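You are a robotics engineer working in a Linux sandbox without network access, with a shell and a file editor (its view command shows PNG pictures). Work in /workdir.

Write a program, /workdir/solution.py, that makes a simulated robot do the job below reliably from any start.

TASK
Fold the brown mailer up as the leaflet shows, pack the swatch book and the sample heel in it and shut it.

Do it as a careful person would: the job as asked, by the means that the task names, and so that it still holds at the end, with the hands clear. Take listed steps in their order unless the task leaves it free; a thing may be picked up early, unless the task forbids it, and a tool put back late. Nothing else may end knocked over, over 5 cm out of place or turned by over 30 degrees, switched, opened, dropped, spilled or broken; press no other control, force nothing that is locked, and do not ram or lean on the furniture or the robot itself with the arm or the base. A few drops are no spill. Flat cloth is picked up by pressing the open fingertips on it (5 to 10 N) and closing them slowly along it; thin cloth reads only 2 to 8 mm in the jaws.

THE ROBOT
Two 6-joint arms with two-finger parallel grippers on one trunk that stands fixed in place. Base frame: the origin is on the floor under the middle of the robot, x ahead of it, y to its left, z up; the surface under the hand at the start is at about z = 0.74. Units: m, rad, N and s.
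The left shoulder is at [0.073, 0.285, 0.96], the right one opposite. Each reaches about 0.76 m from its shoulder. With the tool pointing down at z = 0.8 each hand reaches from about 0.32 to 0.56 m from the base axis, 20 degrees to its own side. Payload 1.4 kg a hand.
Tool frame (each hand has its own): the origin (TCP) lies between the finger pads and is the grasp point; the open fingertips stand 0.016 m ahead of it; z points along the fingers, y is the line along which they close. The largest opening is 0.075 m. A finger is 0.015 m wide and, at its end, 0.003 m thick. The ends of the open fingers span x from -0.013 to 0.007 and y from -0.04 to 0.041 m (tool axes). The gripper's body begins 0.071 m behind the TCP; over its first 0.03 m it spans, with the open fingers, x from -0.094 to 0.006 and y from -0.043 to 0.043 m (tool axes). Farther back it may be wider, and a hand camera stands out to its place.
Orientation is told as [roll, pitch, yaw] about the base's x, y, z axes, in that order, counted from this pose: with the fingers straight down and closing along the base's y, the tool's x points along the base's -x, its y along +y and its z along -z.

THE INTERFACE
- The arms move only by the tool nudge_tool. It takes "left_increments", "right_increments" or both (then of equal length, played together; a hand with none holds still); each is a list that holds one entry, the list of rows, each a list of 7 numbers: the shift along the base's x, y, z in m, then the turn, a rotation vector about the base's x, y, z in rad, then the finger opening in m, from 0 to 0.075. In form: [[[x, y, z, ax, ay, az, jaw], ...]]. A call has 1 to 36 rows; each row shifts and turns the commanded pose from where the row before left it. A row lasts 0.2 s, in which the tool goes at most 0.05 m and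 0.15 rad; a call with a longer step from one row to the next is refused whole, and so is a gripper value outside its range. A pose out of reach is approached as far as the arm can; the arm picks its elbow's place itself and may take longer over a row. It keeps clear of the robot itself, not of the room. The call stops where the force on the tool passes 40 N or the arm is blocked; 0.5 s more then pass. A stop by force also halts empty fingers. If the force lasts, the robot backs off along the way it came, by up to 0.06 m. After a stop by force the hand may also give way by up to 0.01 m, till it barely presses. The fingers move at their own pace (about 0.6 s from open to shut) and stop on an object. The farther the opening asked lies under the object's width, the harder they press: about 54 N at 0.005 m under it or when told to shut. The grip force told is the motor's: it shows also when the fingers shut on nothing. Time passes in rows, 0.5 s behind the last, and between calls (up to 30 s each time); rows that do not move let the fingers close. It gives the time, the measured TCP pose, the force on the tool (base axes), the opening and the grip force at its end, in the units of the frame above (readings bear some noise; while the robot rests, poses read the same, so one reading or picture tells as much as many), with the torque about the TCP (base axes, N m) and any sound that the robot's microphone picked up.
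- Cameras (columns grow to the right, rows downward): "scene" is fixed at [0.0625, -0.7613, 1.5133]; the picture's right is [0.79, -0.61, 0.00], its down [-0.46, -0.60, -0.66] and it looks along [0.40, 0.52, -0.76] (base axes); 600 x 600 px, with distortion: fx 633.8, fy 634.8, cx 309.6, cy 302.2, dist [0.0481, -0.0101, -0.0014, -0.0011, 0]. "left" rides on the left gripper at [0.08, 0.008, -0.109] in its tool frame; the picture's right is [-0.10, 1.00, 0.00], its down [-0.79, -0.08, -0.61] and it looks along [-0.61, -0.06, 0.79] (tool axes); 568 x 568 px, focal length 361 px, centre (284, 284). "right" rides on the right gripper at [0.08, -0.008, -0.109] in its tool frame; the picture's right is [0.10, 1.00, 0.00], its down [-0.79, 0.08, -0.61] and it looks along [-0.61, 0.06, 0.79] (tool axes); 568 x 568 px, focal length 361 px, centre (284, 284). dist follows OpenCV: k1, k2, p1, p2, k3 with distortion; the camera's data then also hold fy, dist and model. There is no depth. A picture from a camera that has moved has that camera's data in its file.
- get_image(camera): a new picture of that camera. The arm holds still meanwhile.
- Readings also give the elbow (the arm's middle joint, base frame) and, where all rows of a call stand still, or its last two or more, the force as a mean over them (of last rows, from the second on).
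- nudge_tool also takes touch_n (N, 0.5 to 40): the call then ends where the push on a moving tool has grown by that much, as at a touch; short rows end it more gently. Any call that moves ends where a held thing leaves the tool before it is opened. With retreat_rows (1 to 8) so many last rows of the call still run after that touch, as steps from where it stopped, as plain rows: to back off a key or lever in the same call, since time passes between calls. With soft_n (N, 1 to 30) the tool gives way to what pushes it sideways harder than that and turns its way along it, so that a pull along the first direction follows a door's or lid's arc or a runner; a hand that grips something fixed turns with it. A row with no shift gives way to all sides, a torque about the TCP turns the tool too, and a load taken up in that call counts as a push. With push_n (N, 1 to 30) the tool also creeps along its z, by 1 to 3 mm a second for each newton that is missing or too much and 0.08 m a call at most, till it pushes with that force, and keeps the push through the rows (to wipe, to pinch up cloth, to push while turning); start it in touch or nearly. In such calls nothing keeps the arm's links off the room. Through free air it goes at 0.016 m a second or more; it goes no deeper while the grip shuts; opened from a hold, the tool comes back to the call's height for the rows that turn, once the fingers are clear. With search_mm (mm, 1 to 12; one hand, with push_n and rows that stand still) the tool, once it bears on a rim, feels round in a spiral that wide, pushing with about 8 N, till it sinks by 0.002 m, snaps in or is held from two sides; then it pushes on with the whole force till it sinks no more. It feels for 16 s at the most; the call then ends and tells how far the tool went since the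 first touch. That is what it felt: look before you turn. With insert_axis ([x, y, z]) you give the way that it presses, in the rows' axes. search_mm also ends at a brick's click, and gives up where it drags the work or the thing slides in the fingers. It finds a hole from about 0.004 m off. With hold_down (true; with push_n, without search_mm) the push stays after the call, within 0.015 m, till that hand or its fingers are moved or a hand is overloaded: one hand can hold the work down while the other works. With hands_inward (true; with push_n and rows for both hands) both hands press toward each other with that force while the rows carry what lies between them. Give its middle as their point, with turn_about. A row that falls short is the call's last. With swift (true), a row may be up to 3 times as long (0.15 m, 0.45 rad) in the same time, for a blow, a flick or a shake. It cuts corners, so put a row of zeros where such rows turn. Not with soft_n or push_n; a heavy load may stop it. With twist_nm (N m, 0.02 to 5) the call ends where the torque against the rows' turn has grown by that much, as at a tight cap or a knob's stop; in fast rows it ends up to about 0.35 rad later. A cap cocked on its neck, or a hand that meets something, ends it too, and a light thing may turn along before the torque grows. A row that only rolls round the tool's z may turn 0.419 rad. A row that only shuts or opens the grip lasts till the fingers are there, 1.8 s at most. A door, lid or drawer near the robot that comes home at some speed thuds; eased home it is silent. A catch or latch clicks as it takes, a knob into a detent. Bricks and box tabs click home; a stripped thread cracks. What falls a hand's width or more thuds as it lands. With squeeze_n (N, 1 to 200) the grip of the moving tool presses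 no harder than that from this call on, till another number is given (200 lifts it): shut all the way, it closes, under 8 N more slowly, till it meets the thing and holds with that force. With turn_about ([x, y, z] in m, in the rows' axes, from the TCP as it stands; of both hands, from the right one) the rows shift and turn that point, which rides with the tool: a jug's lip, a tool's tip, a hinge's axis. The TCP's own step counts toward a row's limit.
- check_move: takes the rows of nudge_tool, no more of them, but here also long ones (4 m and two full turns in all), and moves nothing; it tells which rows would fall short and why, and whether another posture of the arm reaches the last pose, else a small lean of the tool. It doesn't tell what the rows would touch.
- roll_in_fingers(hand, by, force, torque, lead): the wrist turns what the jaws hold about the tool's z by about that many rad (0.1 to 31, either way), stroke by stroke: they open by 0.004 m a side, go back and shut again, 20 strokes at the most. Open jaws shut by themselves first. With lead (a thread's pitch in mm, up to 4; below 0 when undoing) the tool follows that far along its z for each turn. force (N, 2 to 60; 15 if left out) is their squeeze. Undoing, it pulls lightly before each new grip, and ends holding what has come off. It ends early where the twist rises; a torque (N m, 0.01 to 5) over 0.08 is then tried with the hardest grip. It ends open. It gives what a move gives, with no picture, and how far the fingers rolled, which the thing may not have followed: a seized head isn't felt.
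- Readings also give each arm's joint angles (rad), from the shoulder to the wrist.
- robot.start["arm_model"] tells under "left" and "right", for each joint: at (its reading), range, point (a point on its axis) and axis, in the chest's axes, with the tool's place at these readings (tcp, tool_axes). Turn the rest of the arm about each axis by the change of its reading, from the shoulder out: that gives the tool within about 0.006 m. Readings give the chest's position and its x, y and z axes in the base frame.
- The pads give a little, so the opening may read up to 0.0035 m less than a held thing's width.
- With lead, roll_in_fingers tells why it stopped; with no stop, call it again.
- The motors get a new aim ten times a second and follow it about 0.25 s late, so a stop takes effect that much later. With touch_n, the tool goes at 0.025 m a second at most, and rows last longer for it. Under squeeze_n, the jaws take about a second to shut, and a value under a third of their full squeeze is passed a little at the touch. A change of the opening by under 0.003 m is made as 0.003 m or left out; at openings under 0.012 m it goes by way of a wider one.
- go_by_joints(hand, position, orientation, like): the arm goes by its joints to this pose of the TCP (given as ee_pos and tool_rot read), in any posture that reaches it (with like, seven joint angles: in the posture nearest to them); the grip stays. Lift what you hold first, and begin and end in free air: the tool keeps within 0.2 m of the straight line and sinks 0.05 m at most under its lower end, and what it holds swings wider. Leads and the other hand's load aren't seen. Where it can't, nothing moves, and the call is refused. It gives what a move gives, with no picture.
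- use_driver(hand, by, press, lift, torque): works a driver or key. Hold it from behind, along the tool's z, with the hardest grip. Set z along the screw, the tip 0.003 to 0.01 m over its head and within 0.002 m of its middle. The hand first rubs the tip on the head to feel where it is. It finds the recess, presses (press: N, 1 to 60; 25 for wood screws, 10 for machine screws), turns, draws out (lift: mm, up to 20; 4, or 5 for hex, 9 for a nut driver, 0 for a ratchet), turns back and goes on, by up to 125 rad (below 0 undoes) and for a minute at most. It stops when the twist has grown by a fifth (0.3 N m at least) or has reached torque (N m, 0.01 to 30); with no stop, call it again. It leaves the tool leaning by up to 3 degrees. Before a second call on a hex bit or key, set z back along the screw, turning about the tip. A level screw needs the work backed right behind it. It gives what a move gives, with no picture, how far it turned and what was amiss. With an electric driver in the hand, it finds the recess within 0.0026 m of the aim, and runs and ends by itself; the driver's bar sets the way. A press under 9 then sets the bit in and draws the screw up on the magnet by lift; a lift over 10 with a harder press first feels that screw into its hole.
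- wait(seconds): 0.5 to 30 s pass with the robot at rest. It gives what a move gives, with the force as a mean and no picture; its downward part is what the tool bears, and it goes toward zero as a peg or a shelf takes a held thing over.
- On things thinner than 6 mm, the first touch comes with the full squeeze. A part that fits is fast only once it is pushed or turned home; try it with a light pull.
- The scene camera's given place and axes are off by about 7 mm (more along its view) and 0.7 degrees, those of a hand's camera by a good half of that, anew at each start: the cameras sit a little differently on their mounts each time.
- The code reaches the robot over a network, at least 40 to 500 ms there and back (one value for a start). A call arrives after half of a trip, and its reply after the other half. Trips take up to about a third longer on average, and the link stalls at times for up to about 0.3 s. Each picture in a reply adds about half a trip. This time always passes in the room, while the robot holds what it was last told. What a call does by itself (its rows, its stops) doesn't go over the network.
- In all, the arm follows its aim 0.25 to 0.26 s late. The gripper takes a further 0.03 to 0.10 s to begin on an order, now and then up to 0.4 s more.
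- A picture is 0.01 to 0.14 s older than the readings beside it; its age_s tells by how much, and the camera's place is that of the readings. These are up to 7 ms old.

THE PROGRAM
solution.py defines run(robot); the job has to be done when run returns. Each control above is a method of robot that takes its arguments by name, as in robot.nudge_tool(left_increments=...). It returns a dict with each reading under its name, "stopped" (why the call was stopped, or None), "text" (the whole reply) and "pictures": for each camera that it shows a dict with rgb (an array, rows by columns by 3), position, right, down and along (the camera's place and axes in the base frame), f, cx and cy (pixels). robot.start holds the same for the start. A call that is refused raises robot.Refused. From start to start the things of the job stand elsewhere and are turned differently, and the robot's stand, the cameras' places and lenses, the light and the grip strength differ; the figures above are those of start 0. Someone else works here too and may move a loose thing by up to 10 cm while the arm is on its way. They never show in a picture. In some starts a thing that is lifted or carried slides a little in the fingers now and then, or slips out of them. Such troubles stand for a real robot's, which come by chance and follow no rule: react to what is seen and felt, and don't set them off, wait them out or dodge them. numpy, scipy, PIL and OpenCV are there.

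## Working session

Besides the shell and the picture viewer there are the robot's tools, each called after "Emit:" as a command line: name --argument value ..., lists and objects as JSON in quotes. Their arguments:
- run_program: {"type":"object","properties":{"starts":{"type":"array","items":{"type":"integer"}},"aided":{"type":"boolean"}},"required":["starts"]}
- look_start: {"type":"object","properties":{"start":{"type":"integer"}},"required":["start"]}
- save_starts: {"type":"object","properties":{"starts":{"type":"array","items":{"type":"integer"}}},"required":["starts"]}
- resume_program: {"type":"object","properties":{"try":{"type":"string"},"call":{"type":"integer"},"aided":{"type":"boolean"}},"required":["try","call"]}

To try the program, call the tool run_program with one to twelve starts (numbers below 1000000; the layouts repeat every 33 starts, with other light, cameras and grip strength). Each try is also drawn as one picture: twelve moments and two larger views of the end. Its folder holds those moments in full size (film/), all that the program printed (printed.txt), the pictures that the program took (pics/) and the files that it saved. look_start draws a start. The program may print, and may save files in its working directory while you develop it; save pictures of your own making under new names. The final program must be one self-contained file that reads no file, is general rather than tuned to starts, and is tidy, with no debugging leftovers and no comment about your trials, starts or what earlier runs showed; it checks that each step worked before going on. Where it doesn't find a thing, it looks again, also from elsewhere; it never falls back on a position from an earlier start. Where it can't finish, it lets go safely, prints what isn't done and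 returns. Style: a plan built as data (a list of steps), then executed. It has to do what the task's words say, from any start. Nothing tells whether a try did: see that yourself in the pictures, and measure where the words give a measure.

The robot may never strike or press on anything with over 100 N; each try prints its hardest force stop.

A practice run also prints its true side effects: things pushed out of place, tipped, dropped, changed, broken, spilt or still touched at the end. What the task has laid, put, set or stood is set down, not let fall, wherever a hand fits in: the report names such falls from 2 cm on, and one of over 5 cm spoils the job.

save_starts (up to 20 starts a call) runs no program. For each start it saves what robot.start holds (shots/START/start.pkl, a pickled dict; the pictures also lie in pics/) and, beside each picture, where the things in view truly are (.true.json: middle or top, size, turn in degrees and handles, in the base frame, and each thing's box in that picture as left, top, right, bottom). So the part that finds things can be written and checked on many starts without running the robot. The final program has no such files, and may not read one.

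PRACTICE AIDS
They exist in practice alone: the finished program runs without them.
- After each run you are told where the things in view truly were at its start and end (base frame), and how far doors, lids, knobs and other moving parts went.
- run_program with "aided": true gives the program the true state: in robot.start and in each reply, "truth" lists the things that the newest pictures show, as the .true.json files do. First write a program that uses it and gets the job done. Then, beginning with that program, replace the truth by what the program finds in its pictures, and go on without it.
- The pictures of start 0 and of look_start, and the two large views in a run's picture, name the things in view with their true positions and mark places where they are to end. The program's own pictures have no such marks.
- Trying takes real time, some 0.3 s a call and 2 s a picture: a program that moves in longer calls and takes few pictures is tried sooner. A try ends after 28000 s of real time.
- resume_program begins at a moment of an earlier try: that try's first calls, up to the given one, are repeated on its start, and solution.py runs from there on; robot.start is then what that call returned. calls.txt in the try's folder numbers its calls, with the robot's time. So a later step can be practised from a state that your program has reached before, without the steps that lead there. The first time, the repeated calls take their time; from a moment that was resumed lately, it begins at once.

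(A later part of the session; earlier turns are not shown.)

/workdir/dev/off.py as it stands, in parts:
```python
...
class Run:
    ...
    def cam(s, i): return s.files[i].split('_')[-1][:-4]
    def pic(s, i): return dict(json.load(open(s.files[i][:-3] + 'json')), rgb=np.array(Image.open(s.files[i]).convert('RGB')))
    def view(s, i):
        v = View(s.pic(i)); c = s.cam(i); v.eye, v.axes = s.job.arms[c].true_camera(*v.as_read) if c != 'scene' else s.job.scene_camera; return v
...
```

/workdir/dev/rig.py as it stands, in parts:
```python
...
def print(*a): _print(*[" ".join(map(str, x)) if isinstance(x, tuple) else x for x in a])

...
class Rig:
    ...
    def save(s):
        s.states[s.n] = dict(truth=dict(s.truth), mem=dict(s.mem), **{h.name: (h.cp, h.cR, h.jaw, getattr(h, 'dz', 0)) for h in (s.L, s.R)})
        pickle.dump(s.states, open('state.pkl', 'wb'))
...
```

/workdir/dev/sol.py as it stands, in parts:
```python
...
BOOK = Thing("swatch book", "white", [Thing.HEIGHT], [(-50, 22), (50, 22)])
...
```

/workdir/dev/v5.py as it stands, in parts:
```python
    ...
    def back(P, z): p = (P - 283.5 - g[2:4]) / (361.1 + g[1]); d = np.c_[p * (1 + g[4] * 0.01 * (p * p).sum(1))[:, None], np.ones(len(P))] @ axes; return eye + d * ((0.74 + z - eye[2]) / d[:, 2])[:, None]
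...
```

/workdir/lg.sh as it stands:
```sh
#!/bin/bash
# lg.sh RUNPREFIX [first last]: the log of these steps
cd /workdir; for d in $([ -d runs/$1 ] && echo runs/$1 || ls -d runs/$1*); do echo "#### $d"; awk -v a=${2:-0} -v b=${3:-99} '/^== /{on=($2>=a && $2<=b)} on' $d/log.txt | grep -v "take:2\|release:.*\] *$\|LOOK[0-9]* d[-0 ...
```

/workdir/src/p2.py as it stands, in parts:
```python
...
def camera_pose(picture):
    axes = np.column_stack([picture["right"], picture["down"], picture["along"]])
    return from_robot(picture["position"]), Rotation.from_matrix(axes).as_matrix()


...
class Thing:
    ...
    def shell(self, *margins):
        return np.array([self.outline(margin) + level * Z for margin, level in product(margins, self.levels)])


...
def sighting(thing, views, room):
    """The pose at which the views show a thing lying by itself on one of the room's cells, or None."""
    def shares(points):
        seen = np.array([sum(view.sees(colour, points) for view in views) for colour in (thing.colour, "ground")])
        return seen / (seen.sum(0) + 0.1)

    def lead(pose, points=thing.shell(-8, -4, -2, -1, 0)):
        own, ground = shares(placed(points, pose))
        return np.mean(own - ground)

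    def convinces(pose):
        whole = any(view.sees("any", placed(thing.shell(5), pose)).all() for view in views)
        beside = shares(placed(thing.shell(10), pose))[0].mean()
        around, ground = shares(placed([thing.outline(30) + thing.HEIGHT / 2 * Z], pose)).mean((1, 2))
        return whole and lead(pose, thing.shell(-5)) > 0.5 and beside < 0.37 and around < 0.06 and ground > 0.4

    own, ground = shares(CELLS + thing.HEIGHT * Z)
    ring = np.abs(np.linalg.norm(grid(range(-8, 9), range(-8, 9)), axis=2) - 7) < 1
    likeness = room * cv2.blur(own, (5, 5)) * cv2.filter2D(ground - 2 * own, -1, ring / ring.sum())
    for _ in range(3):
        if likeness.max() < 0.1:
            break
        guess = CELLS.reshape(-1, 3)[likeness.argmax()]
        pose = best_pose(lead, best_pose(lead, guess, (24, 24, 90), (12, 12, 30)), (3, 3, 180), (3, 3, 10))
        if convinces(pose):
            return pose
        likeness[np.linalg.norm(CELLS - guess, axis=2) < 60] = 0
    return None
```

Emit:
run_program --starts '[14,21,23,20,22,30,7,9]' --aided true

```text
start 14: the program ran to its end; ended at 393 s after 242 calls; force stops 0; side effects: sample heel on the floor; sample heel was dropped, not set down; picture: runs/099_start14/film.png
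truly, at the start (base frame, m): brown mailer middle [0.399, 0.0, 0.741], turned -50.0 degrees; swatch book middle [0.244, 0.287, 0.748], turned -24.0 degrees; brown mailer inside top [0.403, 0.003, 0.743], turned -50.0 degrees; sample heel middle [0.654, -0.276, 0.748], turned 49.0 degrees; brown mailer left wall top middle [0.29, 0.13, 0.741], turned to 0.0 degrees (shut 90.0, open 0.0); brown mailer left inner wall middle [0.268, 0.156, 0.741], turned to 0.0 degrees (shut 90.0, open 0.0); brown mailer left outer wall middle [0.312, 0.104, 0.741], turned to 0.0 degrees (shut 90.0, open 0.0); brown mailer left back ear middle [0.389, 0.159, 0.741], turned to 0.0 degrees (shut 90.0, open 0.0); brown mailer left front ear middle [0.245, 0.038, 0.741], turned to -0.0 degrees (shut 90.0, open 0.0); brown mailer left lid wing middle [0.471, 0.212, 0.741], turned to 0.0 degrees (shut 90.0, open 0.0); brown mailer back wall middle [0.473, 0.062, 0.741], turned to -0.0 degrees (shut 90.0, open 0.0); brown mailer front wall middle [0.327, -0.061, 0.741], turned to 0.0 degrees (shut 90.0, open 0.0); brown mailer lid middle [0.544, 0.123, 0.741], turned to 0.0 degrees (shut 90.0, open 0.0); brown mailer right outer wall middle [0.486, -0.103, 0.741], turned to 0.0 degrees (shut 90.0, open 0.0); brown mailer right back ear middle [0.554, -0.037, 0.741], turned to 0.0 degrees (shut 90.0, open 0.0); brown mailer tuck flap middle [0.613, 0.181, 0.741], turned to -0.0 degrees (shut 90.0, open 0.0)
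truly, at the end (base frame, m): brown mailer middle [0.399, 0.0, 0.741], turned -50.0 degrees; swatch book middle [0.444, 0.422, 0.748], turned 20.0 degrees; brown mailer inside top [0.403, 0.003, 0.743], turned -50.0 degrees; brown mailer right front ear middle [0.41, -0.159, 0.741], turned to -0.0 degrees (shut 90.0, open 0.0); brown mailer left back ear middle [0.389, 0.159, 0.741], turned to 0.0 degrees (shut 90.0, open 0.0); brown mailer left lid wing middle [0.471, 0.212, 0.741], turned to 0.0 degrees (shut 90.0, open 0.0); brown mailer left inner wall middle [0.268, 0.156, 0.741], turned to 0.0 degrees (shut 90.0, open 0.0); brown mailer left wall top middle [0.29, 0.13, 0.741], turned to 0.0 degrees (shut 90.0, open 0.0); brown mailer left outer wall middle [0.312, 0.104, 0.741], turned to 0.0 degrees (shut 90.0, open 0.0); brown mailer right wall top middle [0.509, -0.129, 0.741], turned to 0.0 degrees (shut 90.0, open 0.0); brown mailer right outer wall middle [0.486, -0.103, 0.741], turned to 0.0 degrees (shut 90.0, open 0.0); brown mailer right inner wall middle [0.531, -0.156, 0.741], turned to 0.0 degrees (shut 90.0, open 0.0); brown mailer front wall middle [0.327, -0.061, 0.741], turned to 0.0 degrees (shut 90.0, open 0.0); brown mailer back wall middle [0.473, 0.062, 0.741], turned to -0.0 degrees (shut 90.0, open 0.0); brown mailer lid middle [0.544, 0.123, 0.741], turned to 0.0 degrees (shut 90.0, open 0.0); brown mailer tuck flap middle [0.613, 0.181, 0.741], turned to -0.0 degrees (shut 90.0, open 0.0)
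truly, parts that move: brown mailer left wall top turns from 90 (shut) to 0 (open) degrees: 0 at the start, 0 to 0 on the way, 0 at the end; brown mailer left inner wall turns from 90 (shut) to 0 (open) degrees: 0 at the start, 0 to 0 on the way, 0 at the end; brown mailer left outer wall turns from 90 (shut) to 0 (open) degrees: 0 at the start, 0 to 0 on the way, 0 at the end; brown mailer left back ear turns from 90 (shut) to 0 (open) degrees: 0 at the start, 0 to 0 on the way, 0 at the end; brown mailer left front ear turns from 90 (shut) to 0 (open) degrees: -0 at the start, -0 to -0 on the way, -0 at the end; brown mailer left lid wing turns from 90 (shut) to 0 (open) degrees: 0 at the start, 0 to 0 on the way, 0 at the end; brown mailer back wall turns from 90 (shut) to 0 (open) degrees: -0 at the start, -0 to -0 on the way, -0 at the end; brown mailer front wall turns from 90 (shut) to 0 (open) degrees: 0 at the start, 0 to 0 on the way, 0 at the end
  STOP None short by 0.018 m and 0.07 rad; no clear posture reaches the last pose from here; it does with the tool turned by [-0.07, 0.244, -0.035] rad about the base axe
  TROUBLE the sample heel is nowhere to be seen
  MISS 2 set the sample heel aside
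  TROUBLE the sample heel is nowhere to be seen
  MISS 2 set the sample heel aside
  TROUBLE the sample heel is nowhere to be seen
  MISS 2 set the sample heel aside
  TROUBLE the sample heel is nowhere to be seen
  MISS 2 set the sample heel aside
FAILED set the sample heel aside the sample heel is nowhere to be seen
END #242

start 21: the program ran to its end; ended at 1117 s after 582 calls; force stops 0; side effects: none; picture: runs/099_start21/film.png
truly, at the start (base frame, m): brown mailer middle [0.474, -0.17, 0.741], turned -1.0 degrees; swatch book middle [0.416, 0.236, 0.748], turned 35.0 degrees; brown mailer inside top [0.474, -0.166, 0.743], turned -1.0 degrees; sample heel middle [0.412, -0.467, 0.748], turned -31.0 degrees; brown mailer left lid wing middle [0.362, 0.023, 0.741], turned to 0.0 degrees (shut 90.0, open 0.0); brown mailer left back ear middle [0.347, -0.073, 0.741], turned to 0.0 degrees (shut 90.0, open 0.0); brown mailer left inner wall middle [0.27, -0.166, 0.741], turned to 0.0 degrees (shut 90.0, open 0.0); brown mailer lid middle [0.478, 0.019, 0.741], turned to 0.0 degrees (shut 90.0, open 0.0); brown mailer left wall top middle [0.304, -0.167, 0.741], turned to 0.0 degrees (shut 90.0, open 0.0); brown mailer tuck flap middle [0.479, 0.11, 0.741], turned to -0.0 degrees (shut 90.0, open 0.0); brown mailer left outer wall middle [0.339, -0.167, 0.741], turned to -0.0 degrees (shut 90.0, open 0.0); brown mailer back wall middle [0.476, -0.074, 0.741], turned to -0.0 degrees (shut 90.0, open 0.0); brown mailer left front ear middle [0.344, -0.262, 0.741], turned to -0.0 degrees (shut 90.0, open 0.0); brown mailer right lid wing middle [0.593, 0.018, 0.741], turned to 0.0 degrees (shut 90.0, open 0.0); brown mailer right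 back ear middle [0.604, -0.078, 0.741], turned to 0.0 degrees (shut 90.0, open 0.0); brown mailer front wall middle [0.472, -0.265, 0.741], turned to 0.0 degrees (shut 90.0, open 0.0)
truly, at the end (base frame, m): brown mailer right wall top middle [0.419, -0.103, 0.804], turned to 91.9 degrees (shut 90.0, open 0.0); brown mailer left wall top middle [0.414, 0.098, 0.804], turned to 91.8 degrees (shut 90.0, open 0.0); brown mailer right outer wall middle [0.419, -0.106, 0.773], turned to 89.6 degrees (shut 90.0, open 0.0); brown mailer right lid wing middle [0.419, -0.095, 0.779], turned to 89.0 degrees (shut 90.0, open 0.0); brown mailer left outer wall middle [0.414, 0.101, 0.773], turned to 89.6 degrees (shut 90.0, open 0.0); brown mailer left lid wing middle [0.414, 0.09, 0.779], turned to 89.0 degrees (shut 90.0, open 0.0); brown mailer left inner wall middle [0.414, 0.094, 0.773], turned to 87.6 degrees (shut 90.0, open 0.0); brown mailer lid middle [0.417, -0.003, 0.802], turned to 90.9 degrees (shut 90.0, open 0.0); brown mailer front wall middle [0.352, -0.004, 0.773], turned to 89.2 degrees (shut 90.0, open 0.0); brown mailer tuck flap middle [0.355, -0.004, 0.772], turned to 88.7 degrees (shut 90.0, open 0.0); brown mailer back wall middle [0.48, -0.001, 0.773], turned to 91.2 degrees (shut 90.0, open 0.0); orange t-shirt middle [0.683, 0.393, 0.784], its own corners (two of the hem, then the upper outer ends) [[0.675, 0.487, 0.744], [0.702, 0.383, 0.742], [0.554, 0.474, 0.752], [0.742, 0.462, 0.741]], the middle of its top edge [0.651, 0.283, 0.744], 12% lying open
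truly, parts that move: brown mailer left lid wing turns from 90 (shut) to 0 (open) degrees: 0 at the start, 0 to 143 on the way, 89 at the end; brown mailer left back ear turns from 90 (shut) to 0 (open) degrees: 0 at the start, -63.1 to 148.3 on the way, 89.6 at the end; brown mailer left inner wall turns from 90 (shut) to 0 (open) degrees: 0 at the start, 0 to 107.5 on the way, 87.6 at the end; brown mailer lid turns from 90 (shut) to 0 (open) degrees: 0 at the start, -5.9 to 90.9 on the way, 90.9 at the end; brown mailer left wall top turns from 90 (shut) to 0 (open) degrees: 0 at the start, 0 to 98.5 on the way, 91.8 at the end; brown mailer tuck flap turns from 90 (shut) to 0 (open) degrees: -0 at the start, -0 to 125.5 on the way, 88.7 at the end; brown mailer left outer wall turns from 90 (shut) to 0 (open) degrees: -0 at the start, -0.1 to 90.5 on the way, 89.6 at the end; brown mailer back wall turns from 90 (shut) to 0 (open) degrees: -0 at the start, -0.7 to 157.5 on the way, 91.2 at the end
  MISS 4 pry the right lid wing up
  STOP stopped in row 3 (right hand): the held thing left the tool; the commanded pose is now the measured one
  STOP stopped in row 2 (right hand): the held thing left the tool; the commanded pose is now the measured one
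DONE
END #582 back=91 flap=89 front=89 lbe=90 lfe=90 li=88 lo=90 lt=92 lw=89 lid=91 rbe=90 rfe=90 ri=88 ro=90 rt=92 rw=89

start 23: the program ran to its end; ended at 1248 s after 639 calls; force stops 1, the hardest at 40 N; side effects: none; picture: runs/099_start23/film.png
truly, at the start (base frame, m): brown mailer middle [0.294, -0.025, 0.741], turned -78.0 degrees; swatch book middle [0.347, 0.318, 0.748], turned 147.0 degrees; brown mailer inside top [0.297, -0.024, 0.743], turned -78.0 degrees; sample heel middle [0.297, -0.39, 0.748], turned -9.0 degrees; brown mailer right outer wall middle [0.321, -0.157, 0.741], turned to 0.0 degrees (shut 90.0, open 0.0); brown mailer right wall top middle [0.328, -0.191, 0.741], turned to 0.0 degrees (shut 90.0, open 0.0); brown mailer left back ear middle [0.359, 0.121, 0.741], turned to 0.0 degrees (shut 90.0, open 0.0); brown mailer left outer wall middle [0.266, 0.108, 0.741], turned to 0.0 degrees (shut 90.0, open 0.0); brown mailer right inner wall middle [0.335, -0.224, 0.741], turned to 0.0 degrees (shut 90.0, open 0.0); brown mailer right front ear middle [0.228, -0.17, 0.741], turned to -0.0 degrees (shut 90.0, open 0.0); brown mailer left wall top middle [0.259, 0.142, 0.741], turned to 0.0 degrees (shut 90.0, open 0.0); brown mailer right back ear middle [0.412, -0.131, 0.741], turned to 0.0 degrees (shut 90.0, open 0.0); brown mailer back wall middle [0.387, -0.005, 0.741], turned to -0.0 degrees (shut 90.0, open 0.0); brown mailer left inner wall middle [0.252, 0.175, 0.741], turned to 0.0 degrees (shut 90.0, open 0.0); brown mailer left lid wing middle [0.457, 0.128, 0.741], turned to 0.0 degrees (shut 90.0, open 0.0); brown mailer left front ear middle [0.175, 0.082, 0.741], turned to -0.0 degrees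 (shut 90.0, open 0.0)
truly, at the end (base frame, m): brown mailer right wall top middle [0.424, -0.101, 0.805], turned to 88.8 degrees (shut 90.0, open 0.0); brown mailer left wall top middle [0.425, 0.1, 0.804], turned to 91.4 degrees (shut 90.0, open 0.0); brown mailer right outer wall middle [0.424, -0.104, 0.773], turned to 89.6 degrees (shut 90.0, open 0.0); brown mailer right lid wing middle [0.424, -0.093, 0.779], turned to 89.1 degrees (shut 90.0, open 0.0); brown mailer left outer wall middle [0.425, 0.103, 0.773], turned to 89.6 degrees (shut 90.0, open 0.0); brown mailer left lid wing middle [0.425, 0.092, 0.779], turned to 89.0 degrees (shut 90.0, open 0.0); brown mailer lid middle [0.425, 0.0, 0.802], turned to 90.9 degrees (shut 90.0, open 0.0); brown mailer front wall middle [0.36, 0.0, 0.773], turned to 89.2 degrees (shut 90.0, open 0.0); brown mailer back wall middle [0.488, -0.001, 0.773], turned to 91.2 degrees (shut 90.0, open 0.0); orange t-shirt middle [0.584, 0.429, 0.776], its own corners (two of the hem, then the upper outer ends) [[0.575, 0.537, 0.743], [0.603, 0.432, 0.742], [0.449, 0.5, 0.755], [0.643, 0.512, 0.741]], the middle of its top edge [0.552, 0.325, 0.743], 13% lying open; red cloth middle [0.532, -0.527, 0.762], its own corners [[0.52, -0.541, 0.741], [0.622, -0.518, 0.741], [0.434, -0.544, 0.759], [0.426, -0.546, 0.742]], 19% lying open; mailer leaflet middle [0.78, -0.082, 0.873], turned -78.0 degrees
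truly, parts that move: brown mailer right outer wall turns from 90 (shut) to 0 (open) degrees: 0 at the start, 0 to 90.4 on the way, 89.6 at the end; brown mailer right wall top turns from 90 (shut) to 0 (open) degrees: 0 at the start, 0 to 98.1 on the way, 88.8 at the end; brown mailer left back ear turns from 90 (shut) to 0 (open) degrees: 0 at the start, -61.3 to 142.1 on the way, 89.6 at the end; brown mailer left outer wall turns from 90 (shut) to 0 (open) degrees: 0 at the start, 0 to 90.5 on the way, 89.6 at the end; brown mailer right inner wall turns from 90 (shut) to 0 (open) degrees: 0 at the start, 0 to 108.3 on the way, 90.5 at the end; brown mailer right front ear turns from 90 (shut) to 0 (open) degrees: -0 at the start, -2.4 to 159.6 on the way, 89.6 at the end; brown mailer left wall top turns from 90 (shut) to 0 (open) degrees: 0 at the start, 0 to 97.5 on the way, 91.4 at the end; brown mailer right back ear turns from 90 (shut) to 0 (open) degrees: 0 at the start, -61.3 to 144.1 on the way, 89.6 at the end
  TROUBLE something holds a hand back
  MISS 3 slide the blank within reach of both hands
  STOP stopped in row 5 (left hand): the force on the tool passed its limit at 40 N (the readings are from after the stop); the commanded pose is now the measured one
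  TROUBLE stopped in row 5 (left hand): the force on the tool passed its limit at 40 N (the readings are from after the stop); the commanded pose is now the measured one
  MISS 7 turn the mailer square to the robot
  STOP stopped in row 1 (left hand): the held thing left the tool; the commanded pose is now the measured one
  MISS 17 bend the right lid wing back
  STOP None ort by 0.053 m and 0.349 rad; no clear posture reaches the last pose from here; it does with the tool turned by [-0.401, 0.175, -0.297] rad about the base axe
  STOP None ort by 0.053 m and 0.349 rad; no clear posture reaches the last pose from here; it does with the tool turned by [-0.401, 0.175, -0.297] rad about the base axe
  STOP None ort by 0.056 m and 0.314 rad; no clear posture reaches the last pose from here; it does with the tool turned by [-0.227, 0.419, -0.209] rad about the base axe
  STOP None row 1 (row 1: joint 6 at its end (1 is at the shoulder); short by 0.232 m and 2.286 rad; another posture of the arm reaches the last pose)
  TROUBLE the sample heel is out of reach
  MISS 20 pack the sample heel
  STOP None ort by 0.055 m and 0.332 rad; no clear posture reaches the last pose from here; it does with the tool turned by [-0.209, 0.436, -0.192] rad about the base axe
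  STOP None row 1 (row 1: joint 6 at its end (1 is at the shoulder); short by 0.227 m and 2.217 rad; another posture of the arm reaches the last pose)
  STOP None ort by 0.015 m and 0.087 rad; no clear posture reaches the last pose from here; it does with the tool turned by [-0.122, 0.227, -0.052] rad about the base axe
  STOP None row 1 (row 1: joint 6 at its end (1 is at the shoulder); short by 0.229 m and 2.234 rad; another posture of the arm reaches the last pose)
DONE
END #639 back=91 flap=89 front=89 lbe=90 lfe=90 li=88 lo=90 lt=91 lw=89 lid=91 rbe=90 rfe=90 ri=90 ro=90 rt=89 rw=89

start 20: the program ran to its end; ended at 1049 s after 562 calls; force stops 1, the hardest at 40 N; side effects: none; picture: runs/099_start20/film.png
truly, at the start (base frame, m): brown mailer middle [0.456, -0.014, 0.741], turned -166.0 degrees; swatch book middle [0.465, 0.207, 0.748], turned 3.0 degrees; brown mailer inside top [0.457, -0.018, 0.743], turned -166.0 degrees; sample heel middle [0.422, -0.449, 0.748], turned -11.0 degrees; brown mailer right lid wing middle [0.389, -0.227, 0.741], turned to 0.0 degrees (shut 90.0, open 0.0); brown mailer right back ear middle [0.353, -0.137, 0.741], turned to 0.0 degrees (shut 90.0, open 0.0); brown mailer right front ear middle [0.308, 0.046, 0.741], turned to -0.0 degrees (shut 90.0, open 0.0); brown mailer right wall top middle [0.291, -0.055, 0.741], turned to 0.0 degrees (shut 90.0, open 0.0); brown mailer right outer wall middle [0.325, -0.047, 0.741], turned to -0.0 degrees (shut 90.0, open 0.0); brown mailer right inner wall middle [0.258, -0.063, 0.741], turned to 0.0 degrees (shut 90.0, open 0.0); brown mailer lid middle [0.501, -0.198, 0.741], turned to 0.0 degrees (shut 90.0, open 0.0); brown mailer back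 wall middle [0.479, -0.107, 0.741], turned to -0.0 degrees (shut 90.0, open 0.0); brown mailer tuck flap middle [0.523, -0.286, 0.741], turned to -0.0 degrees (shut 90.0, open 0.0); brown mailer front wall middle [0.433, 0.078, 0.741], turned to 0.0 degrees (shut 90.0, open 0.0); brown mailer left lid wing middle [0.614, -0.172, 0.741], turned to 0.0 degrees (shut 90.0, open 0.0); brown mailer left back ear middle [0.603, -0.075, 0.741], turned to 0.0 degrees (shut 90.0, open 0.0)
truly, at the end (base frame, m): brown mailer right wall top middle [0.427, -0.111, 0.804], turned to 91.3 degrees (shut 90.0, open 0.0); brown mailer left wall top middle [0.428, 0.089, 0.804], turned to 90.7 degrees (shut 90.0, open 0.0); brown mailer right outer wall middle [0.427, -0.114, 0.773], turned to 89.6 degrees (shut 90.0, open 0.0); brown mailer right lid wing middle [0.426, -0.103, 0.779], turned to 89.0 degrees (shut 90.0, open 0.0); brown mailer right inner wall middle [0.427, -0.107, 0.773], turned to 88.0 degrees (shut 90.0, open 0.0); brown mailer left outer wall middle [0.428, 0.093, 0.773], turned to 89.6 degrees (shut 90.0, open 0.0); brown mailer left lid wing middle [0.427, 0.082, 0.779], turned to 89.1 degrees (shut 90.0, open 0.0); brown mailer lid middle [0.427, -0.011, 0.802], turned to 90.9 degrees (shut 90.0, open 0.0); brown mailer front wall middle [0.363, -0.01, 0.773], turned to 89.2 degrees (shut 90.0, open 0.0); brown mailer tuck flap middle [0.366, -0.01, 0.772], turned to 88.7 degrees (shut 90.0, open 0.0); brown mailer back wall middle [0.49, -0.011, 0.773], turned to 91.2 degrees (shut 90.0, open 0.0); orange t-shirt middle [0.683, 0.393, 0.784], its own corners (two of the hem, then the upper outer ends) [[0.675, 0.487, 0.744], [0.702, 0.383, 0.742],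 [0.554, 0.473, 0.752], [0.742, 0.462, 0.741]], the middle of its top edge [0.651, 0.283, 0.744], 12% lying open
truly, parts that move: brown mailer right lid wing turns from 90 (shut) to 0 (open) degrees: 0 at the start, -32.1 to 144 on the way, 89 at the end; brown mailer right back ear turns from 90 (shut) to 0 (open) degrees: 0 at the start, -68.6 to 149 on the way, 89.6 at the end; brown mailer right front ear turns from 90 (shut) to 0 (open) degrees: -0 at the start, -3.6 to 160 on the way, 89.6 at the end; brown mailer right wall top turns from 90 (shut) to 0 (open) degrees: 0 at the start, 0 to 99.5 on the way, 91.3 at the end; brown mailer right outer wall turns from 90 (shut) to 0 (open) degrees: -0 at the start, -0 to 90.4 on the way, 89.6 at the end; brown mailer right inner wall turns from 90 (shut) to 0 (open) degrees: 0 at the start, 0 to 109 on the way, 88 at the end; brown mailer lid turns from 90 (shut) to 0 (open) degrees: 0 at the start, -8.9 to 90.9 on the way, 90.9 at the end; brown mailer back wall turns from 90 (shut) to 0 (open) degrees: -0 at the start, -0.3 to 159.2 on the way, 91.2 at the end
  STOP stopped in row 17 (left hand): the force on the tool passed its limit at 40 N (the readings are from after the stop); the commanded pose is now the measured one
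  TROUBLE stopped in row 17 (left hand): the force on the tool passed its limit at 40 N (the readings are from after the stop); the commanded pose is now the measured one
  MISS 3 slide the blank within reach of both hands
  STOP stopped in row 3 (right hand): the held thing left the tool; the commanded pose is now the measured one
  STOP stopped in row 2 (right hand): the held thing left the tool; the commanded pose is now the measured one
DONE
END #562 back=91 flap=89 front=89 lbe=90 lfe=90 li=89 lo=90 lt=91 lw=89 lid=91 rbe=90 rfe=90 ri=88 ro=90 rt=91 rw=89

start 22: the program ran to its end; ended at 1001 s after 536 calls; force stops 0; side effects: none; picture: runs/099_start22/film.png
truly, at the start (base frame, m): brown mailer middle [0.313, -0.087, 0.741], turned -93.0 degrees; swatch book middle [0.416, 0.223, 0.748], turned -33.0 degrees; brown mailer inside top [0.317, -0.087, 0.743], turned -93.0 degrees; sample heel middle [0.395, -0.458, 0.748], turned -21.0 degrees; brown mailer left front ear middle [0.226, 0.047, 0.741], turned to -0.0 degrees (shut 90.0, open 0.0); brown mailer left outer wall middle [0.32, 0.048, 0.741], turned to 0.0 degrees (shut 90.0, open 0.0); brown mailer left wall top middle [0.322, 0.082, 0.741], turned to 0.0 degrees (shut 90.0, open 0.0); brown mailer front wall middle [0.218, -0.082, 0.741], turned to 0.0 degrees (shut 90.0, open 0.0); brown mailer left inner wall middle [0.324, 0.117, 0.741], turned to 0.0 degrees (shut 90.0, open 0.0); brown mailer left back ear middle [0.414, 0.036, 0.741], turned to 0.0 degrees (shut 90.0, open 0.0); brown mailer back wall middle [0.408, -0.093, 0.741], turned to -0.0 degrees (shut 90.0, open 0.0); brown mailer right front ear middle [0.211, -0.21, 0.741], turned to 0.0 degrees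 (shut 90.0, open 0.0); brown mailer right outer wall middle [0.305, -0.222, 0.741], turned to 0.0 degrees (shut 90.0, open 0.0); brown mailer left lid wing middle [0.51, 0.017, 0.741], turned to 0.0 degrees (shut 90.0, open 0.0); brown mailer right inner wall middle [0.301, -0.291, 0.741], turned to 0.0 degrees (shut 90.0, open 0.0); brown mailer lid middle [0.502, -0.098, 0.741], turned to -0.0 degrees (shut 90.0, open 0.0)
truly, at the end (base frame, m): brown mailer right wall top middle [0.426, -0.108, 0.804], turned to 91.7 degrees (shut 90.0, open 0.0); brown mailer left wall top middle [0.42, 0.093, 0.804], turned to 91.0 degrees (shut 90.0, open 0.0); brown mailer right outer wall middle [0.426, -0.111, 0.773], turned to 89.6 degrees (shut 90.0, open 0.0); brown mailer right lid wing middle [0.425, -0.1, 0.779], turned to 89.0 degrees (shut 90.0, open 0.0); brown mailer left outer wall middle [0.42, 0.096, 0.773], turned to 89.6 degrees (shut 90.0, open 0.0); brown mailer left lid wing middle [0.42, 0.085, 0.779], turned to 89.1 degrees (shut 90.0, open 0.0); brown mailer left inner wall middle [0.421, 0.089, 0.773], turned to 88.3 degrees (shut 90.0, open 0.0); brown mailer lid middle [0.423, -0.007, 0.802], turned to 90.9 degrees (shut 90.0, open 0.0); brown mailer front wall middle [0.359, -0.009, 0.773], turned to 89.2 degrees (shut 90.0, open 0.0); brown mailer back wall middle [0.486, -0.006, 0.773], turned to 91.2 degrees (shut 90.0, open 0.0); orange t-shirt middle [0.632, 0.392, 0.783], its own corners (two of the hem, then the upper outer ends) [[0.625, 0.487, 0.744], [0.652, 0.383, 0.742], [0.502, 0.47, 0.752], [0.692, 0.462, 0.741]], the middle of its top edge [0.601, 0.283, 0.744], 12% lying open
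truly, parts that move: brown mailer left front ear turns from 90 (shut) to 0 (open) degrees: -0 at the start, -2 to 162.2 on the way, 89.6 at the end; brown mailer left outer wall turns from 90 (shut) to 0 (open) degrees: 0 at the start, 0 to 90.4 on the way, 89.6 at the end; brown mailer left wall top turns from 90 (shut) to 0 (open) degrees: 0 at the start, 0 to 98.6 on the way, 91 at the end; brown mailer front wall turns from 90 (shut) to 0 (open) degrees: 0 at the start, 0 to 135.4 on the way, 89.2 at the end; brown mailer left inner wall turns from 90 (shut) to 0 (open) degrees: 0 at the start, 0 to 105.6 on the way, 88.3 at the end; brown mailer left back ear turns from 90 (shut) to 0 (open) degrees: 0 at the start, -67.6 to 144.7 on the way, 89.6 at the end; brown mailer back wall turns from 90 (shut) to 0 (open) degrees: -0 at the start, -0.3 to 158.9 on the way, 91.2 at the end; brown mailer right front ear turns from 90 (shut) to 0 (open) degrees: 0 at the start, -2 to 163.7 on the way, 89.6 at the end
  STOP stopped in row 3 (right hand): the held thing left the tool; the commanded pose is now the measured one
  STOP stopped in row 2 (right hand): the held thing left the tool; the commanded pose is now the measured one
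DONE
END #536 back=91 flap=89 front=89 lbe=90 lfe=90 li=88 lo=90 lt=91 lw=89 lid=91 rbe=90 rfe=90 ri=88 ro=90 rt=92 rw=89

start 30: the program ran to its end; ended at 1437 s after 750 calls; force stops 0; side effects: none; picture: runs/099_start30/film.png
truly, at the start (base frame, m): brown mailer middle [0.359, -0.229, 0.741], turned -122.0 degrees; swatch book middle [0.412, 0.152, 0.748], turned 141.0 degrees; brown mailer inside top [0.362, -0.232, 0.743], turned -122.0 degrees; sample heel middle [0.351, -0.558, 0.748], turned 10.0 degrees; brown mailer left front ear middle [0.347, -0.071, 0.741], turned to -0.0 degrees (shut 90.0, open 0.0); brown mailer left wall top middle [0.449, -0.085, 0.741], turned to 0.0 degrees (shut 90.0, open 0.0); brown mailer front wall middle [0.278, -0.179, 0.741], turned to 0.0 degrees (shut 90.0, open 0.0); brown mailer left outer wall middle [0.43, -0.115, 0.741], turned to 0.0 degrees (shut 90.0, open 0.0); brown mailer left inner wall middle [0.467, -0.056, 0.741], turned to 0.0 degrees (shut 90.0, open 0.0); brown mailer right inner wall middle [0.251, -0.403, 0.741], turned to 0.0 degrees (shut 90.0, open 0.0); brown mailer right wall top middle [0.269, -0.374, 0.741], turned to 0.0 degrees (shut 90.0, open 0.0); brown mailer left back ear middle [0.507, -0.17, 0.741], turned to 0.0 degrees (shut 90.0, open 0.0); brown mailer right outer wall middle [0.288, -0.344, 0.741], turned to 0.0 degrees (shut 90.0, open 0.0); brown mailer right back ear middle [0.371, -0.388, 0.741], turned to 0.0 degrees (shut 90.0, open 0.0); brown mailer right front ear middle [0.211, -0.289, 0.741], turned to -0.0 degrees (shut 90.0, open 0.0); brown mailer back wall middle [0.44, -0.28, 0.741], turned to -0.0 degrees (shut 90.0, open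 0.0)
truly, at the end (base frame, m): brown mailer middle [0.479, -0.004, 0.741], turned -91.0 degrees; brown mailer inside top [0.483, -0.004, 0.743], turned -91.0 degrees; sample heel middle [0.477, -0.037, 0.751], turned -1.0 degrees; brown mailer left lid wing middle [0.547, 0.11, 0.868], turned to 0.6 degrees (shut 90.0, open 0.0); brown mailer right lid wing middle [0.546, -0.121, 0.868], turned to -9.4 degrees (shut 90.0, open 0.0); brown mailer left wall top middle [0.481, 0.096, 0.805], turned to 90.4 degrees (shut 90.0, open 0.0); brown mailer right wall top middle [0.476, -0.104, 0.804], turned to 90.9 degrees (shut 90.0, open 0.0); brown mailer left outer wall middle [0.481, 0.1, 0.773], turned to 89.6 degrees (shut 90.0, open 0.0); brown mailer right front ear middle [0.44, -0.103, 0.772], turned to 89.6 degrees (shut 90.0, open 0.0); brown mailer left inner wall middle [0.481, 0.093, 0.773], turned to 88.9 degrees (shut 90.0, open 0.0); brown mailer right outer wall middle [0.476, -0.107, 0.773], turned to 89.6 degrees (shut 90.0, open 0.0); brown mailer tuck flap middle [0.547, -0.005, 0.957], turned to 0.8 degrees (shut 90.0, open 0.0); brown mailer right inner wall middle [0.476, -0.1, 0.773], turned to 88.5 degrees (shut 90.0, open 0.0); brown mailer left back ear middle [0.516, 0.095, 0.772], turned to 89.6 degrees (shut 90.0, open 0.0); brown mailer right back ear middle [0.512, -0.105, 0.772], turned to 89.6 degrees (shut 90.0, open 0.0); brown mailer lid middle [0.545, -0.005, 0.867], turned to -0.6 degrees (shut 90.0, open 0.0)
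truly, parts that move: brown mailer left front ear turns from 90 (shut) to 0 (open) degrees: -0 at the start, -4.2 to 151.4 on the way, 89.6 at the end; brown mailer left wall top turns from 90 (shut) to 0 (open) degrees: 0 at the start, 0 to 98 on the way, 90.4 at the end; brown mailer front wall turns from 90 (shut) to 0 (open) degrees: 0 at the start, 0 to 136.8 on the way, 89 at the end; brown mailer left outer wall turns from 90 (shut) to 0 (open) degrees: 0 at the start, 0 to 90.4 on the way, 89.6 at the end; brown mailer left inner wall turns from 90 (shut) to 0 (open) degrees: 0 at the start, 0 to 110.4 on the way, 88.9 at the end; brown mailer right inner wall turns from 90 (shut) to 0 (open) degrees: 0 at the start, 0 to 107 on the way, 88.5 at the end; brown mailer right wall top turns from 90 (shut) to 0 (open) degrees: 0 at the start, 0 to 98.9 on the way, 90.9 at the end; brown mailer left back ear turns from 90 (shut) to 0 (open) degrees: 0 at the start, -68.6 to 149.6 on the way, 89.6 at the end
  TROUBLE the swatch book is nowhere to be seen
  MISS 1 set the swatch book aside
  TROUBLE something holds a hand back
  MISS 7 turn the mailer square to the robot
  TROUBLE the swatch book doesn't stay where it is
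  MISS 21 pack the swatch book
  TROUBLE the swatch book doesn't stay where it is
  MISS 21 pack the swatch book
  TROUBLE the swatch book doesn't stay where it is
  MISS 21 pack the swatch book
  TROUBLE the swatch book doesn't stay where it is
  MISS 21 pack the swatch book
FAILED pack the swatch book the swatch book doesn't stay where it is
END #750 back=89 front=89 lbe=90 lfe=90 li=89 lo=90 lt=90 rbe=90 rfe=90 ri=88 ro=90 rt=91 rw=-9

start 7: the program ran to its end; ended at 1396 s after 696 calls; force stops 0; side effects: none; picture: runs/099_start7/film.png
truly, at the start (base frame, m): brown mailer middle [0.437, -0.184, 0.741], turned -98.0 degrees; swatch book middle [0.385, 0.15, 0.748], turned 1.0 degrees; brown mailer inside top [0.441, -0.185, 0.743], turned -98.0 degrees; sample heel middle [0.412, -0.53, 0.748], turned -20.0 degrees; brown mailer left front ear middle [0.361, -0.044, 0.741], turned to -0.0 degrees (shut 90.0, open 0.0); brown mailer front wall middle [0.342, -0.171, 0.741], turned to 0.0 degrees (shut 90.0, open 0.0); brown mailer left outer wall middle [0.455, -0.051, 0.741], turned to 0.0 degrees (shut 90.0, open 0.0); brown mailer left wall top middle [0.46, -0.016, 0.741], turned to 0.0 degrees (shut 90.0, open 0.0); brown mailer left inner wall middle [0.464, 0.018, 0.741], turned to 0.0 degrees (shut 90.0, open 0.0); brown mailer right front ear middle [0.326, -0.299, 0.741], turned to -0.0 degrees (shut 90.0, open 0.0); brown mailer left back ear middle [0.547, -0.07, 0.741], turned to 0.0 degrees (shut 90.0, open 0.0); brown mailer right inner wall middle [0.409, -0.387, 0.741], turned to 0.0 degrees (shut 90.0, open 0.0); brown mailer back wall middle [0.531, -0.197, 0.741], turned to -0.0 degrees (shut 90.0, open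 0.0); brown mailer right outer wall middle [0.418, -0.318, 0.741], turned to 0.0 degrees (shut 90.0, open 0.0); brown mailer right wall top middle [0.413, -0.353, 0.741], turned to 0.0 degrees (shut 90.0, open 0.0); brown mailer right back ear middle [0.512, -0.325, 0.741], turned to 0.0 degrees (shut 90.0, open 0.0)
truly, at the end (base frame, m): brown mailer middle [0.465, 0.008, 0.741], turned -88.0 degrees; swatch book middle [0.385, 0.362, 0.748], turned 21.0 degrees; brown mailer inside top [0.469, 0.008, 0.743], turned -88.0 degrees; sample heel middle [0.462, -0.022, 0.751], turned 2.0 degrees; brown mailer left lid wing middle [0.526, 0.126, 0.868], turned to 0.1 degrees (shut 90.0, open 0.0); brown mailer right lid wing middle [0.539, -0.104, 0.868], turned to -8.8 degrees (shut 90.0, open 0.0); brown mailer left wall top middle [0.46, 0.108, 0.804], turned to 91.7 degrees (shut 90.0, open 0.0); brown mailer right wall top middle [0.469, -0.092, 0.804], turned to 92.1 degrees (shut 90.0, open 0.0); brown mailer left outer wall middle [0.46, 0.112, 0.773], turned to 89.6 degrees (shut 90.0, open 0.0); brown mailer right front ear middle [0.434, -0.093, 0.772], turned to 89.6 degrees (shut 90.0, open 0.0); brown mailer left inner wall middle [0.461, 0.105, 0.773], turned to 87.6 degrees (shut 90.0, open 0.0); brown mailer right outer wall middle [0.469, -0.095, 0.773], turned to 89.6 degrees (shut 90.0, open 0.0); brown mailer tuck flap middle [0.532, 0.011, 0.957], turned to 0.2 degrees (shut 90.0, open 0.0); brown mailer right inner wall middle [0.469, -0.088, 0.773], turned to 87.2 degrees (shut 90.0, open 0.0); brown mailer left back ear middle [0.496, 0.11, 0.772], turned to 89.6 degrees (shut 90.0, open 0.0); brown mailer right back ear middle [0.504,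 -0.09, 0.772], turned to 89.6 degrees (shut 90.0, open 0.0)
truly, parts that move: brown mailer left front ear turns from 90 (shut) to 0 (open) degrees: -0 at the start, -3.9 to 158.9 on the way, 89.6 at the end; brown mailer front wall turns from 90 (shut) to 0 (open) degrees: 0 at the start, 0 to 136.6 on the way, 90.2 at the end; brown mailer left outer wall turns from 90 (shut) to 0 (open) degrees: 0 at the start, 0 to 90.5 on the way, 89.6 at the end; brown mailer left wall top turns from 90 (shut) to 0 (open) degrees: 0 at the start, 0 to 97.9 on the way, 91.7 at the end; brown mailer left inner wall turns from 90 (shut) to 0 (open) degrees: 0 at the start, 0 to 106.9 on the way, 87.6 at the end; brown mailer right front ear turns from 90 (shut) to 0 (open) degrees: -0 at the start, -3.9 to 158.2 on the way, 89.6 at the end; brown mailer left back ear turns from 90 (shut) to 0 (open) degrees: 0 at the start, -66.9 to 146.7 on the way, 89.6 at the end; brown mailer right inner wall turns from 90 (shut) to 0 (open) degrees: 0 at the start, 0 to 111.2 on the way, 87.2 at the end
  MISS 4 pry the right lid wing up
  TROUBLE the swatch book doesn't stay where it is
  MISS 21 pack the swatch book
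  TROUBLE the swatch book doesn't stay where it is
  MISS 21 pack the swatch book
  TROUBLE the swatch book is out of reach
  MISS 21 pack the swatch book
  TROUBLE the swatch book doesn't stay where it is
  MISS 21 pack the swatch book
FAILED pack the swatch book the swatch book doesn't stay where it is
END #696 back=89 front=90 lbe=90 lfe=90 li=88 lo=90 lt=92 rbe=90 rfe=90 ri=87 ro=90 rt=92 rw=-9

start 9: the program ran to its end; ended at 1151 s after 569 calls; force stops 0; side effects: none; picture: runs/099_start9/film.png
truly, at the start (base frame, m): brown mailer middle [0.409, -0.107, 0.741], turned -122.0 degrees; swatch book middle [0.386, 0.213, 0.748], turned -176.0 degrees; brown mailer inside top [0.412, -0.109, 0.743], turned -122.0 degrees; sample heel middle [0.424, -0.457, 0.748], turned -2.0 degrees; brown mailer left front ear middle [0.398, 0.052, 0.741], turned to -0.0 degrees (shut 90.0, open 0.0); brown mailer front wall middle [0.328, -0.056, 0.741], turned to 0.0 degrees (shut 90.0, open 0.0); brown mailer right wall top middle [0.319, -0.251, 0.741], turned to 0.0 degrees (shut 90.0, open 0.0); brown mailer right inner wall middle [0.301, -0.28, 0.741], turned to 0.0 degrees (shut 90.0, open 0.0); brown mailer right outer wall middle [0.337, -0.221, 0.741], turned to 0.0 degrees (shut 90.0, open 0.0); brown mailer right front ear middle [0.261, -0.166, 0.741], turned to -0.0 degrees (shut 90.0, open 0.0); brown mailer right back ear middle [0.421, -0.266, 0.741], turned to 0.0 degrees (shut 90.0, open 0.0); brown mailer left outer wall middle [0.481, 0.008, 0.741], turned to 0.0 degrees (shut 90.0, open 0.0); brown mailer left wall top middle [0.499, 0.037, 0.741], turned to 0.0 degrees (shut 90.0, open 0.0); brown mailer left inner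 wall middle [0.518, 0.066, 0.741], turned to 0.0 degrees (shut 90.0, open 0.0); brown mailer back wall middle [0.49, -0.158, 0.741], turned to -0.0 degrees (shut 90.0, open 0.0); brown mailer right lid wing middle [0.509, -0.306, 0.741], turned to 0.0 degrees (shut 90.0, open 0.0)
truly, at the end (base frame, m): brown mailer left wall top middle [0.436, 0.098, 0.804], turned to 91.0 degrees (shut 90.0, open 0.0); brown mailer right wall top middle [0.44, -0.102, 0.804], turned to 90.9 degrees (shut 90.0, open 0.0); brown mailer left outer wall middle [0.436, 0.101, 0.773], turned to 89.6 degrees (shut 90.0, open 0.0); brown mailer right outer wall middle [0.44, -0.106, 0.773], turned to 89.6 degrees (shut 90.0, open 0.0); brown mailer left lid wing middle [0.436, 0.09, 0.779], turned to 89.1 degrees (shut 90.0, open 0.0); brown mailer right lid wing middle [0.439, -0.095, 0.779], turned to 89.1 degrees (shut 90.0, open 0.0); brown mailer lid middle [0.438, -0.002, 0.802], turned to 90.9 degrees (shut 90.0, open 0.0); brown mailer front wall middle [0.374, -0.003, 0.773], turned to 89.2 degrees (shut 90.0, open 0.0); brown mailer back wall middle [0.501, -0.001, 0.773], turned to 91.2 degrees (shut 90.0, open 0.0); orange t-shirt middle [0.683, 0.393, 0.784], its own corners (two of the hem, then the upper outer ends) [[0.675, 0.487, 0.744], [0.702, 0.383, 0.742], [0.553, 0.473, 0.752], [0.742, 0.462, 0.741]], the middle of its top edge [0.651, 0.283, 0.744], 12% lying open
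truly, parts that move: brown mailer left front ear turns from 90 (shut) to 0 (open) degrees: -0 at the start, -4.9 to 155.1 on the way, 89.6 at the end; brown mailer front wall turns from 90 (shut) to 0 (open) degrees: 0 at the start, 0 to 137.2 on the way, 89.2 at the end; brown mailer right wall top turns from 90 (shut) to 0 (open) degrees: 0 at the start, 0 to 98.3 on the way, 90.9 at the end; brown mailer right inner wall turns from 90 (shut) to 0 (open) degrees: 0 at the start, 0 to 109.6 on the way, 88.5 at the end; brown mailer right outer wall turns from 90 (shut) to 0 (open) degrees: 0 at the start, 0 to 90.5 on the way, 89.6 at the end; brown mailer right front ear turns from 90 (shut) to 0 (open) degrees: -0 at the start, -4.9 to 158 on the way, 89.6 at the end; brown mailer right back ear turns from 90 (shut) to 0 (open) degrees: 0 at the start, -45.2 to 156.8 on the way, 89.6 at the end; brown mailer left outer wall turns from 90 (shut) to 0 (open) degrees: 0 at the start, 0 to 90.4 on the way, 89.6 at the end
  MISS 4 pry the right lid wing up
  STOP stopped in row 5 (left hand): the held thing left the tool; the commanded pose is now the measured one
  STOP stopped in row 3 (right hand): the held thing left the tool; the commanded pose is now the measured one
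  STOP stopped in row 2 (right hand): the held thing left the tool; the commanded pose is now the measured one
DONE
END #569 back=91 flap=89 front=89 lbe=90 lfe=90 li=88 lo=90 lt=91 lw=89 lid=91 rbe=90 rfe=90 ri=88 ro=90 rt=91 rw=89
```

```bash
cd /workdir; cp -r src src_099
./lg.sh 099_start14 2 2 | grep -v let_go | cut -c1-120 | head -12; ./lg.sh 099_start30 1 1 | grep "book=" | cut -c1-120; cd dev; python3 - <<'EOT'
from off import *
ims = []
for run, st in (('099_start14', 2), ('099_start30', 21), ('099_start7', 21)):
    R = Run(run); S = list(R.states.values())[st]; j = pickle.loads(S[2]); print(run, list(j.places.values()))
    m = cv2.cvtColor(cv2.resize(j.free[::-1, ::-1].astype(np.uint8) * 255, (450, 270), interpolation=0), cv2.COLOR_GRAY2RGB)
    for p in j.places.values(): cv2.circle(m, (int((750 - p[1]) * .3), int((900 - p[0]) * .3)), 4, (255, 0, 0), -1)
    i = next(i for i, f in enumerate(R.files) if int(f.split('/')[-1][:3]) > S[0] + 1) + (st == 2); v = R.view(i); im = R.pic(i)['rgb'].copy(); print(R.files[i][-14:], sighting(BOOK, [v], j.free))
    ims.append(np.vstack([m, cv2.resize(im, (450, 450), interpolation=cv2.INTER_AREA)]))
Image.fromarray(np.hstack(ims)).save('/tmp/o2.png')
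EOT
```

```text
#### runs/099_start14
== 2 set the sample heel aside (#67, 116 s)
 #71 pick_up:8 r[18,373,56 e1,-1,4 g74.6] 
 #73 straddle:4 r[12,381,39 e2,-1,2 g74.6] 
 #74 straddle:4 r[9,380,7 e-2,-2,0 g74.6] 
 #75 pick_up:13 r[9,379,5 e-2,-2,-2 g61.4] 
 #76 pick_up:14 r[8,378,17 e-3,-3,-5 g61.4] heel=650,-277,760,48,1
 #77 set_aside:7 r[-151,335,18 e-2,-5,-4 g61.4] heel=504,-348,762,71,1
 #78 set_aside:9 r[-149,339,8 e-1,-2,1 g61.4] heel=507,-350,752,70,1
  HEARD thud, thud, thud
 #79 open_a_little:2 r[-149,340,8 e0,-1,1 g71.4] heel=980,350,32,121,44
 #80 set_aside:10 r[-171,301,82 e1,1,-2 g71.4] heel=998,297,8,118,0
 #55 pick_up:8 l[-155,354,53 e2,-1,1 g74.9] book=362,181,748,142,0
 #57 watch:4 book=346,190,748,142,0
 #86 pick_up:14 l[-238,349,18 e-2,0,-4 g43.6] book=344,192,759,142,1
 #87 set_aside:7 l[-271,517,22 e0,-3,0 g43.6] book=406,349,765,-162,0
 #88 set_aside:9 l[-272,519,8 e-1,-1,1 g43.6] book=407,351,751,-162,0
 #89 open_a_little:2 l[-272,519,8 e-1,-1,1 g53.5] book=407,351,748,-162,0
099_start14 [array([451.3, 420.9, 200. ]), array([ 658.2, -280.5,   61.2])]
/086_right.png None
099_start30 [array([388.6, 359.2, 199.4]), array([472.6, -27.2,   1.9])]
/442_right.png None
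099_start7 [array([392.1, 360.8, 200.6]), array([471.2, -24.3,   1.2])]
/406_right.png None
```

View /tmp/o2.png

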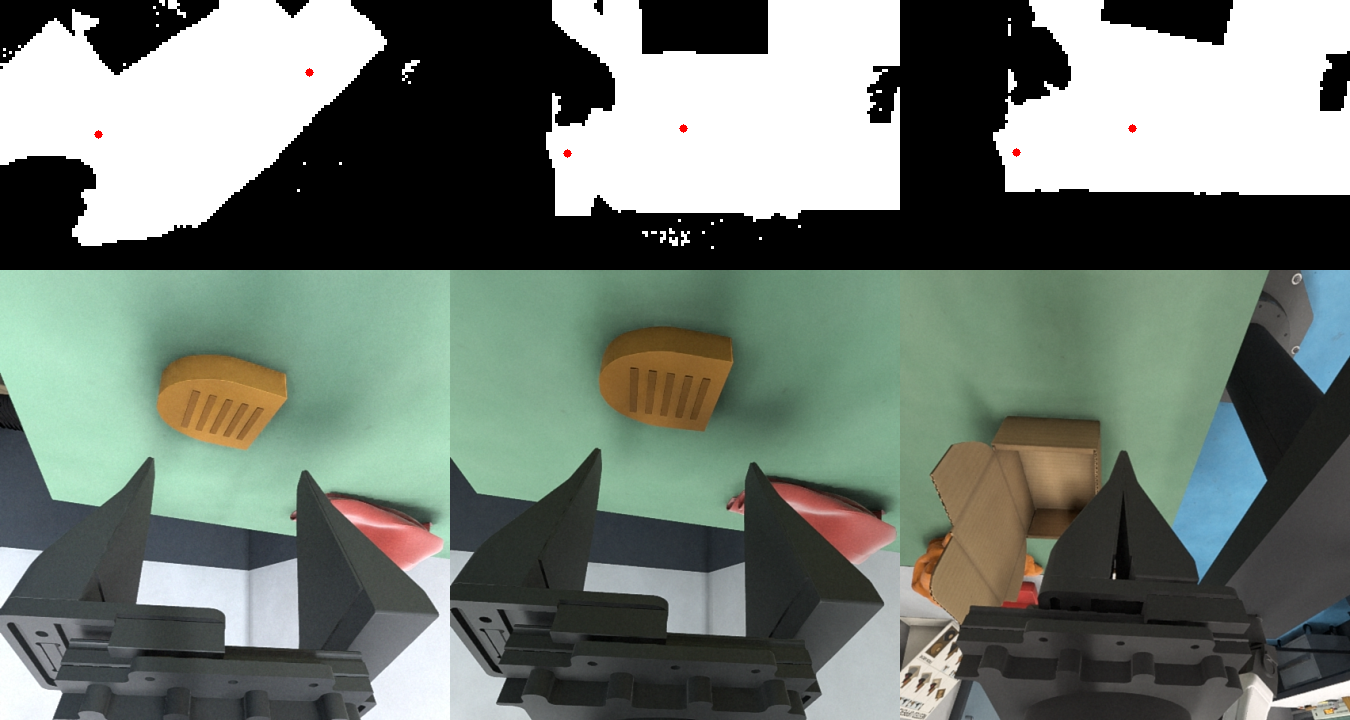

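```bash
cd /workdir/dev; python3 - <<'EOT'
from off import *
import inspect
exec(inspect.getsource(sighting).replace('        return whole and', '        print(pose, whole, np.round([lead(pose, thing.shell(-5)), beside, around, ground], 2).tolist())\n        return whole and').replace('        if likeness.max() < 0.1:', '        print("like %.2f" % likeness.max())\n        if likeness.max() < 0.1:'))
ims = []
for run in ('099_start30', '099_start7'):
    R = Run(run); j = R.job
    for i in range(len(R.files) - 1, 0, -1):
        if R.cam(i) == 'left' and R.pic(i)['position'][2] < .93: break
    v = R.view(i); print(sighting(BOOK, [v], j.free)); im = R.pic(i)['rgb'].copy(); im[v.colours['white'] & (np.indices(im.shape[:2]).sum(0) % 8 < 2)] = (255, 0, 255); ims.append(cv2.resize(im, (400, 400), interpolation=cv2.INTER_AREA))
Image.fromarray(np.hstack(ims)).save('/tmp/o2.png')
EOT
```

```text
like 0.35
[388.7 360.6 200. ] True [0.87, 0.0, 0.0, 0.38]
like 0.02
None
like 0.40
[388.2 361.1 200.6] True [0.91, 0.0, 0.0, 0.36]
like 0.07
None
```

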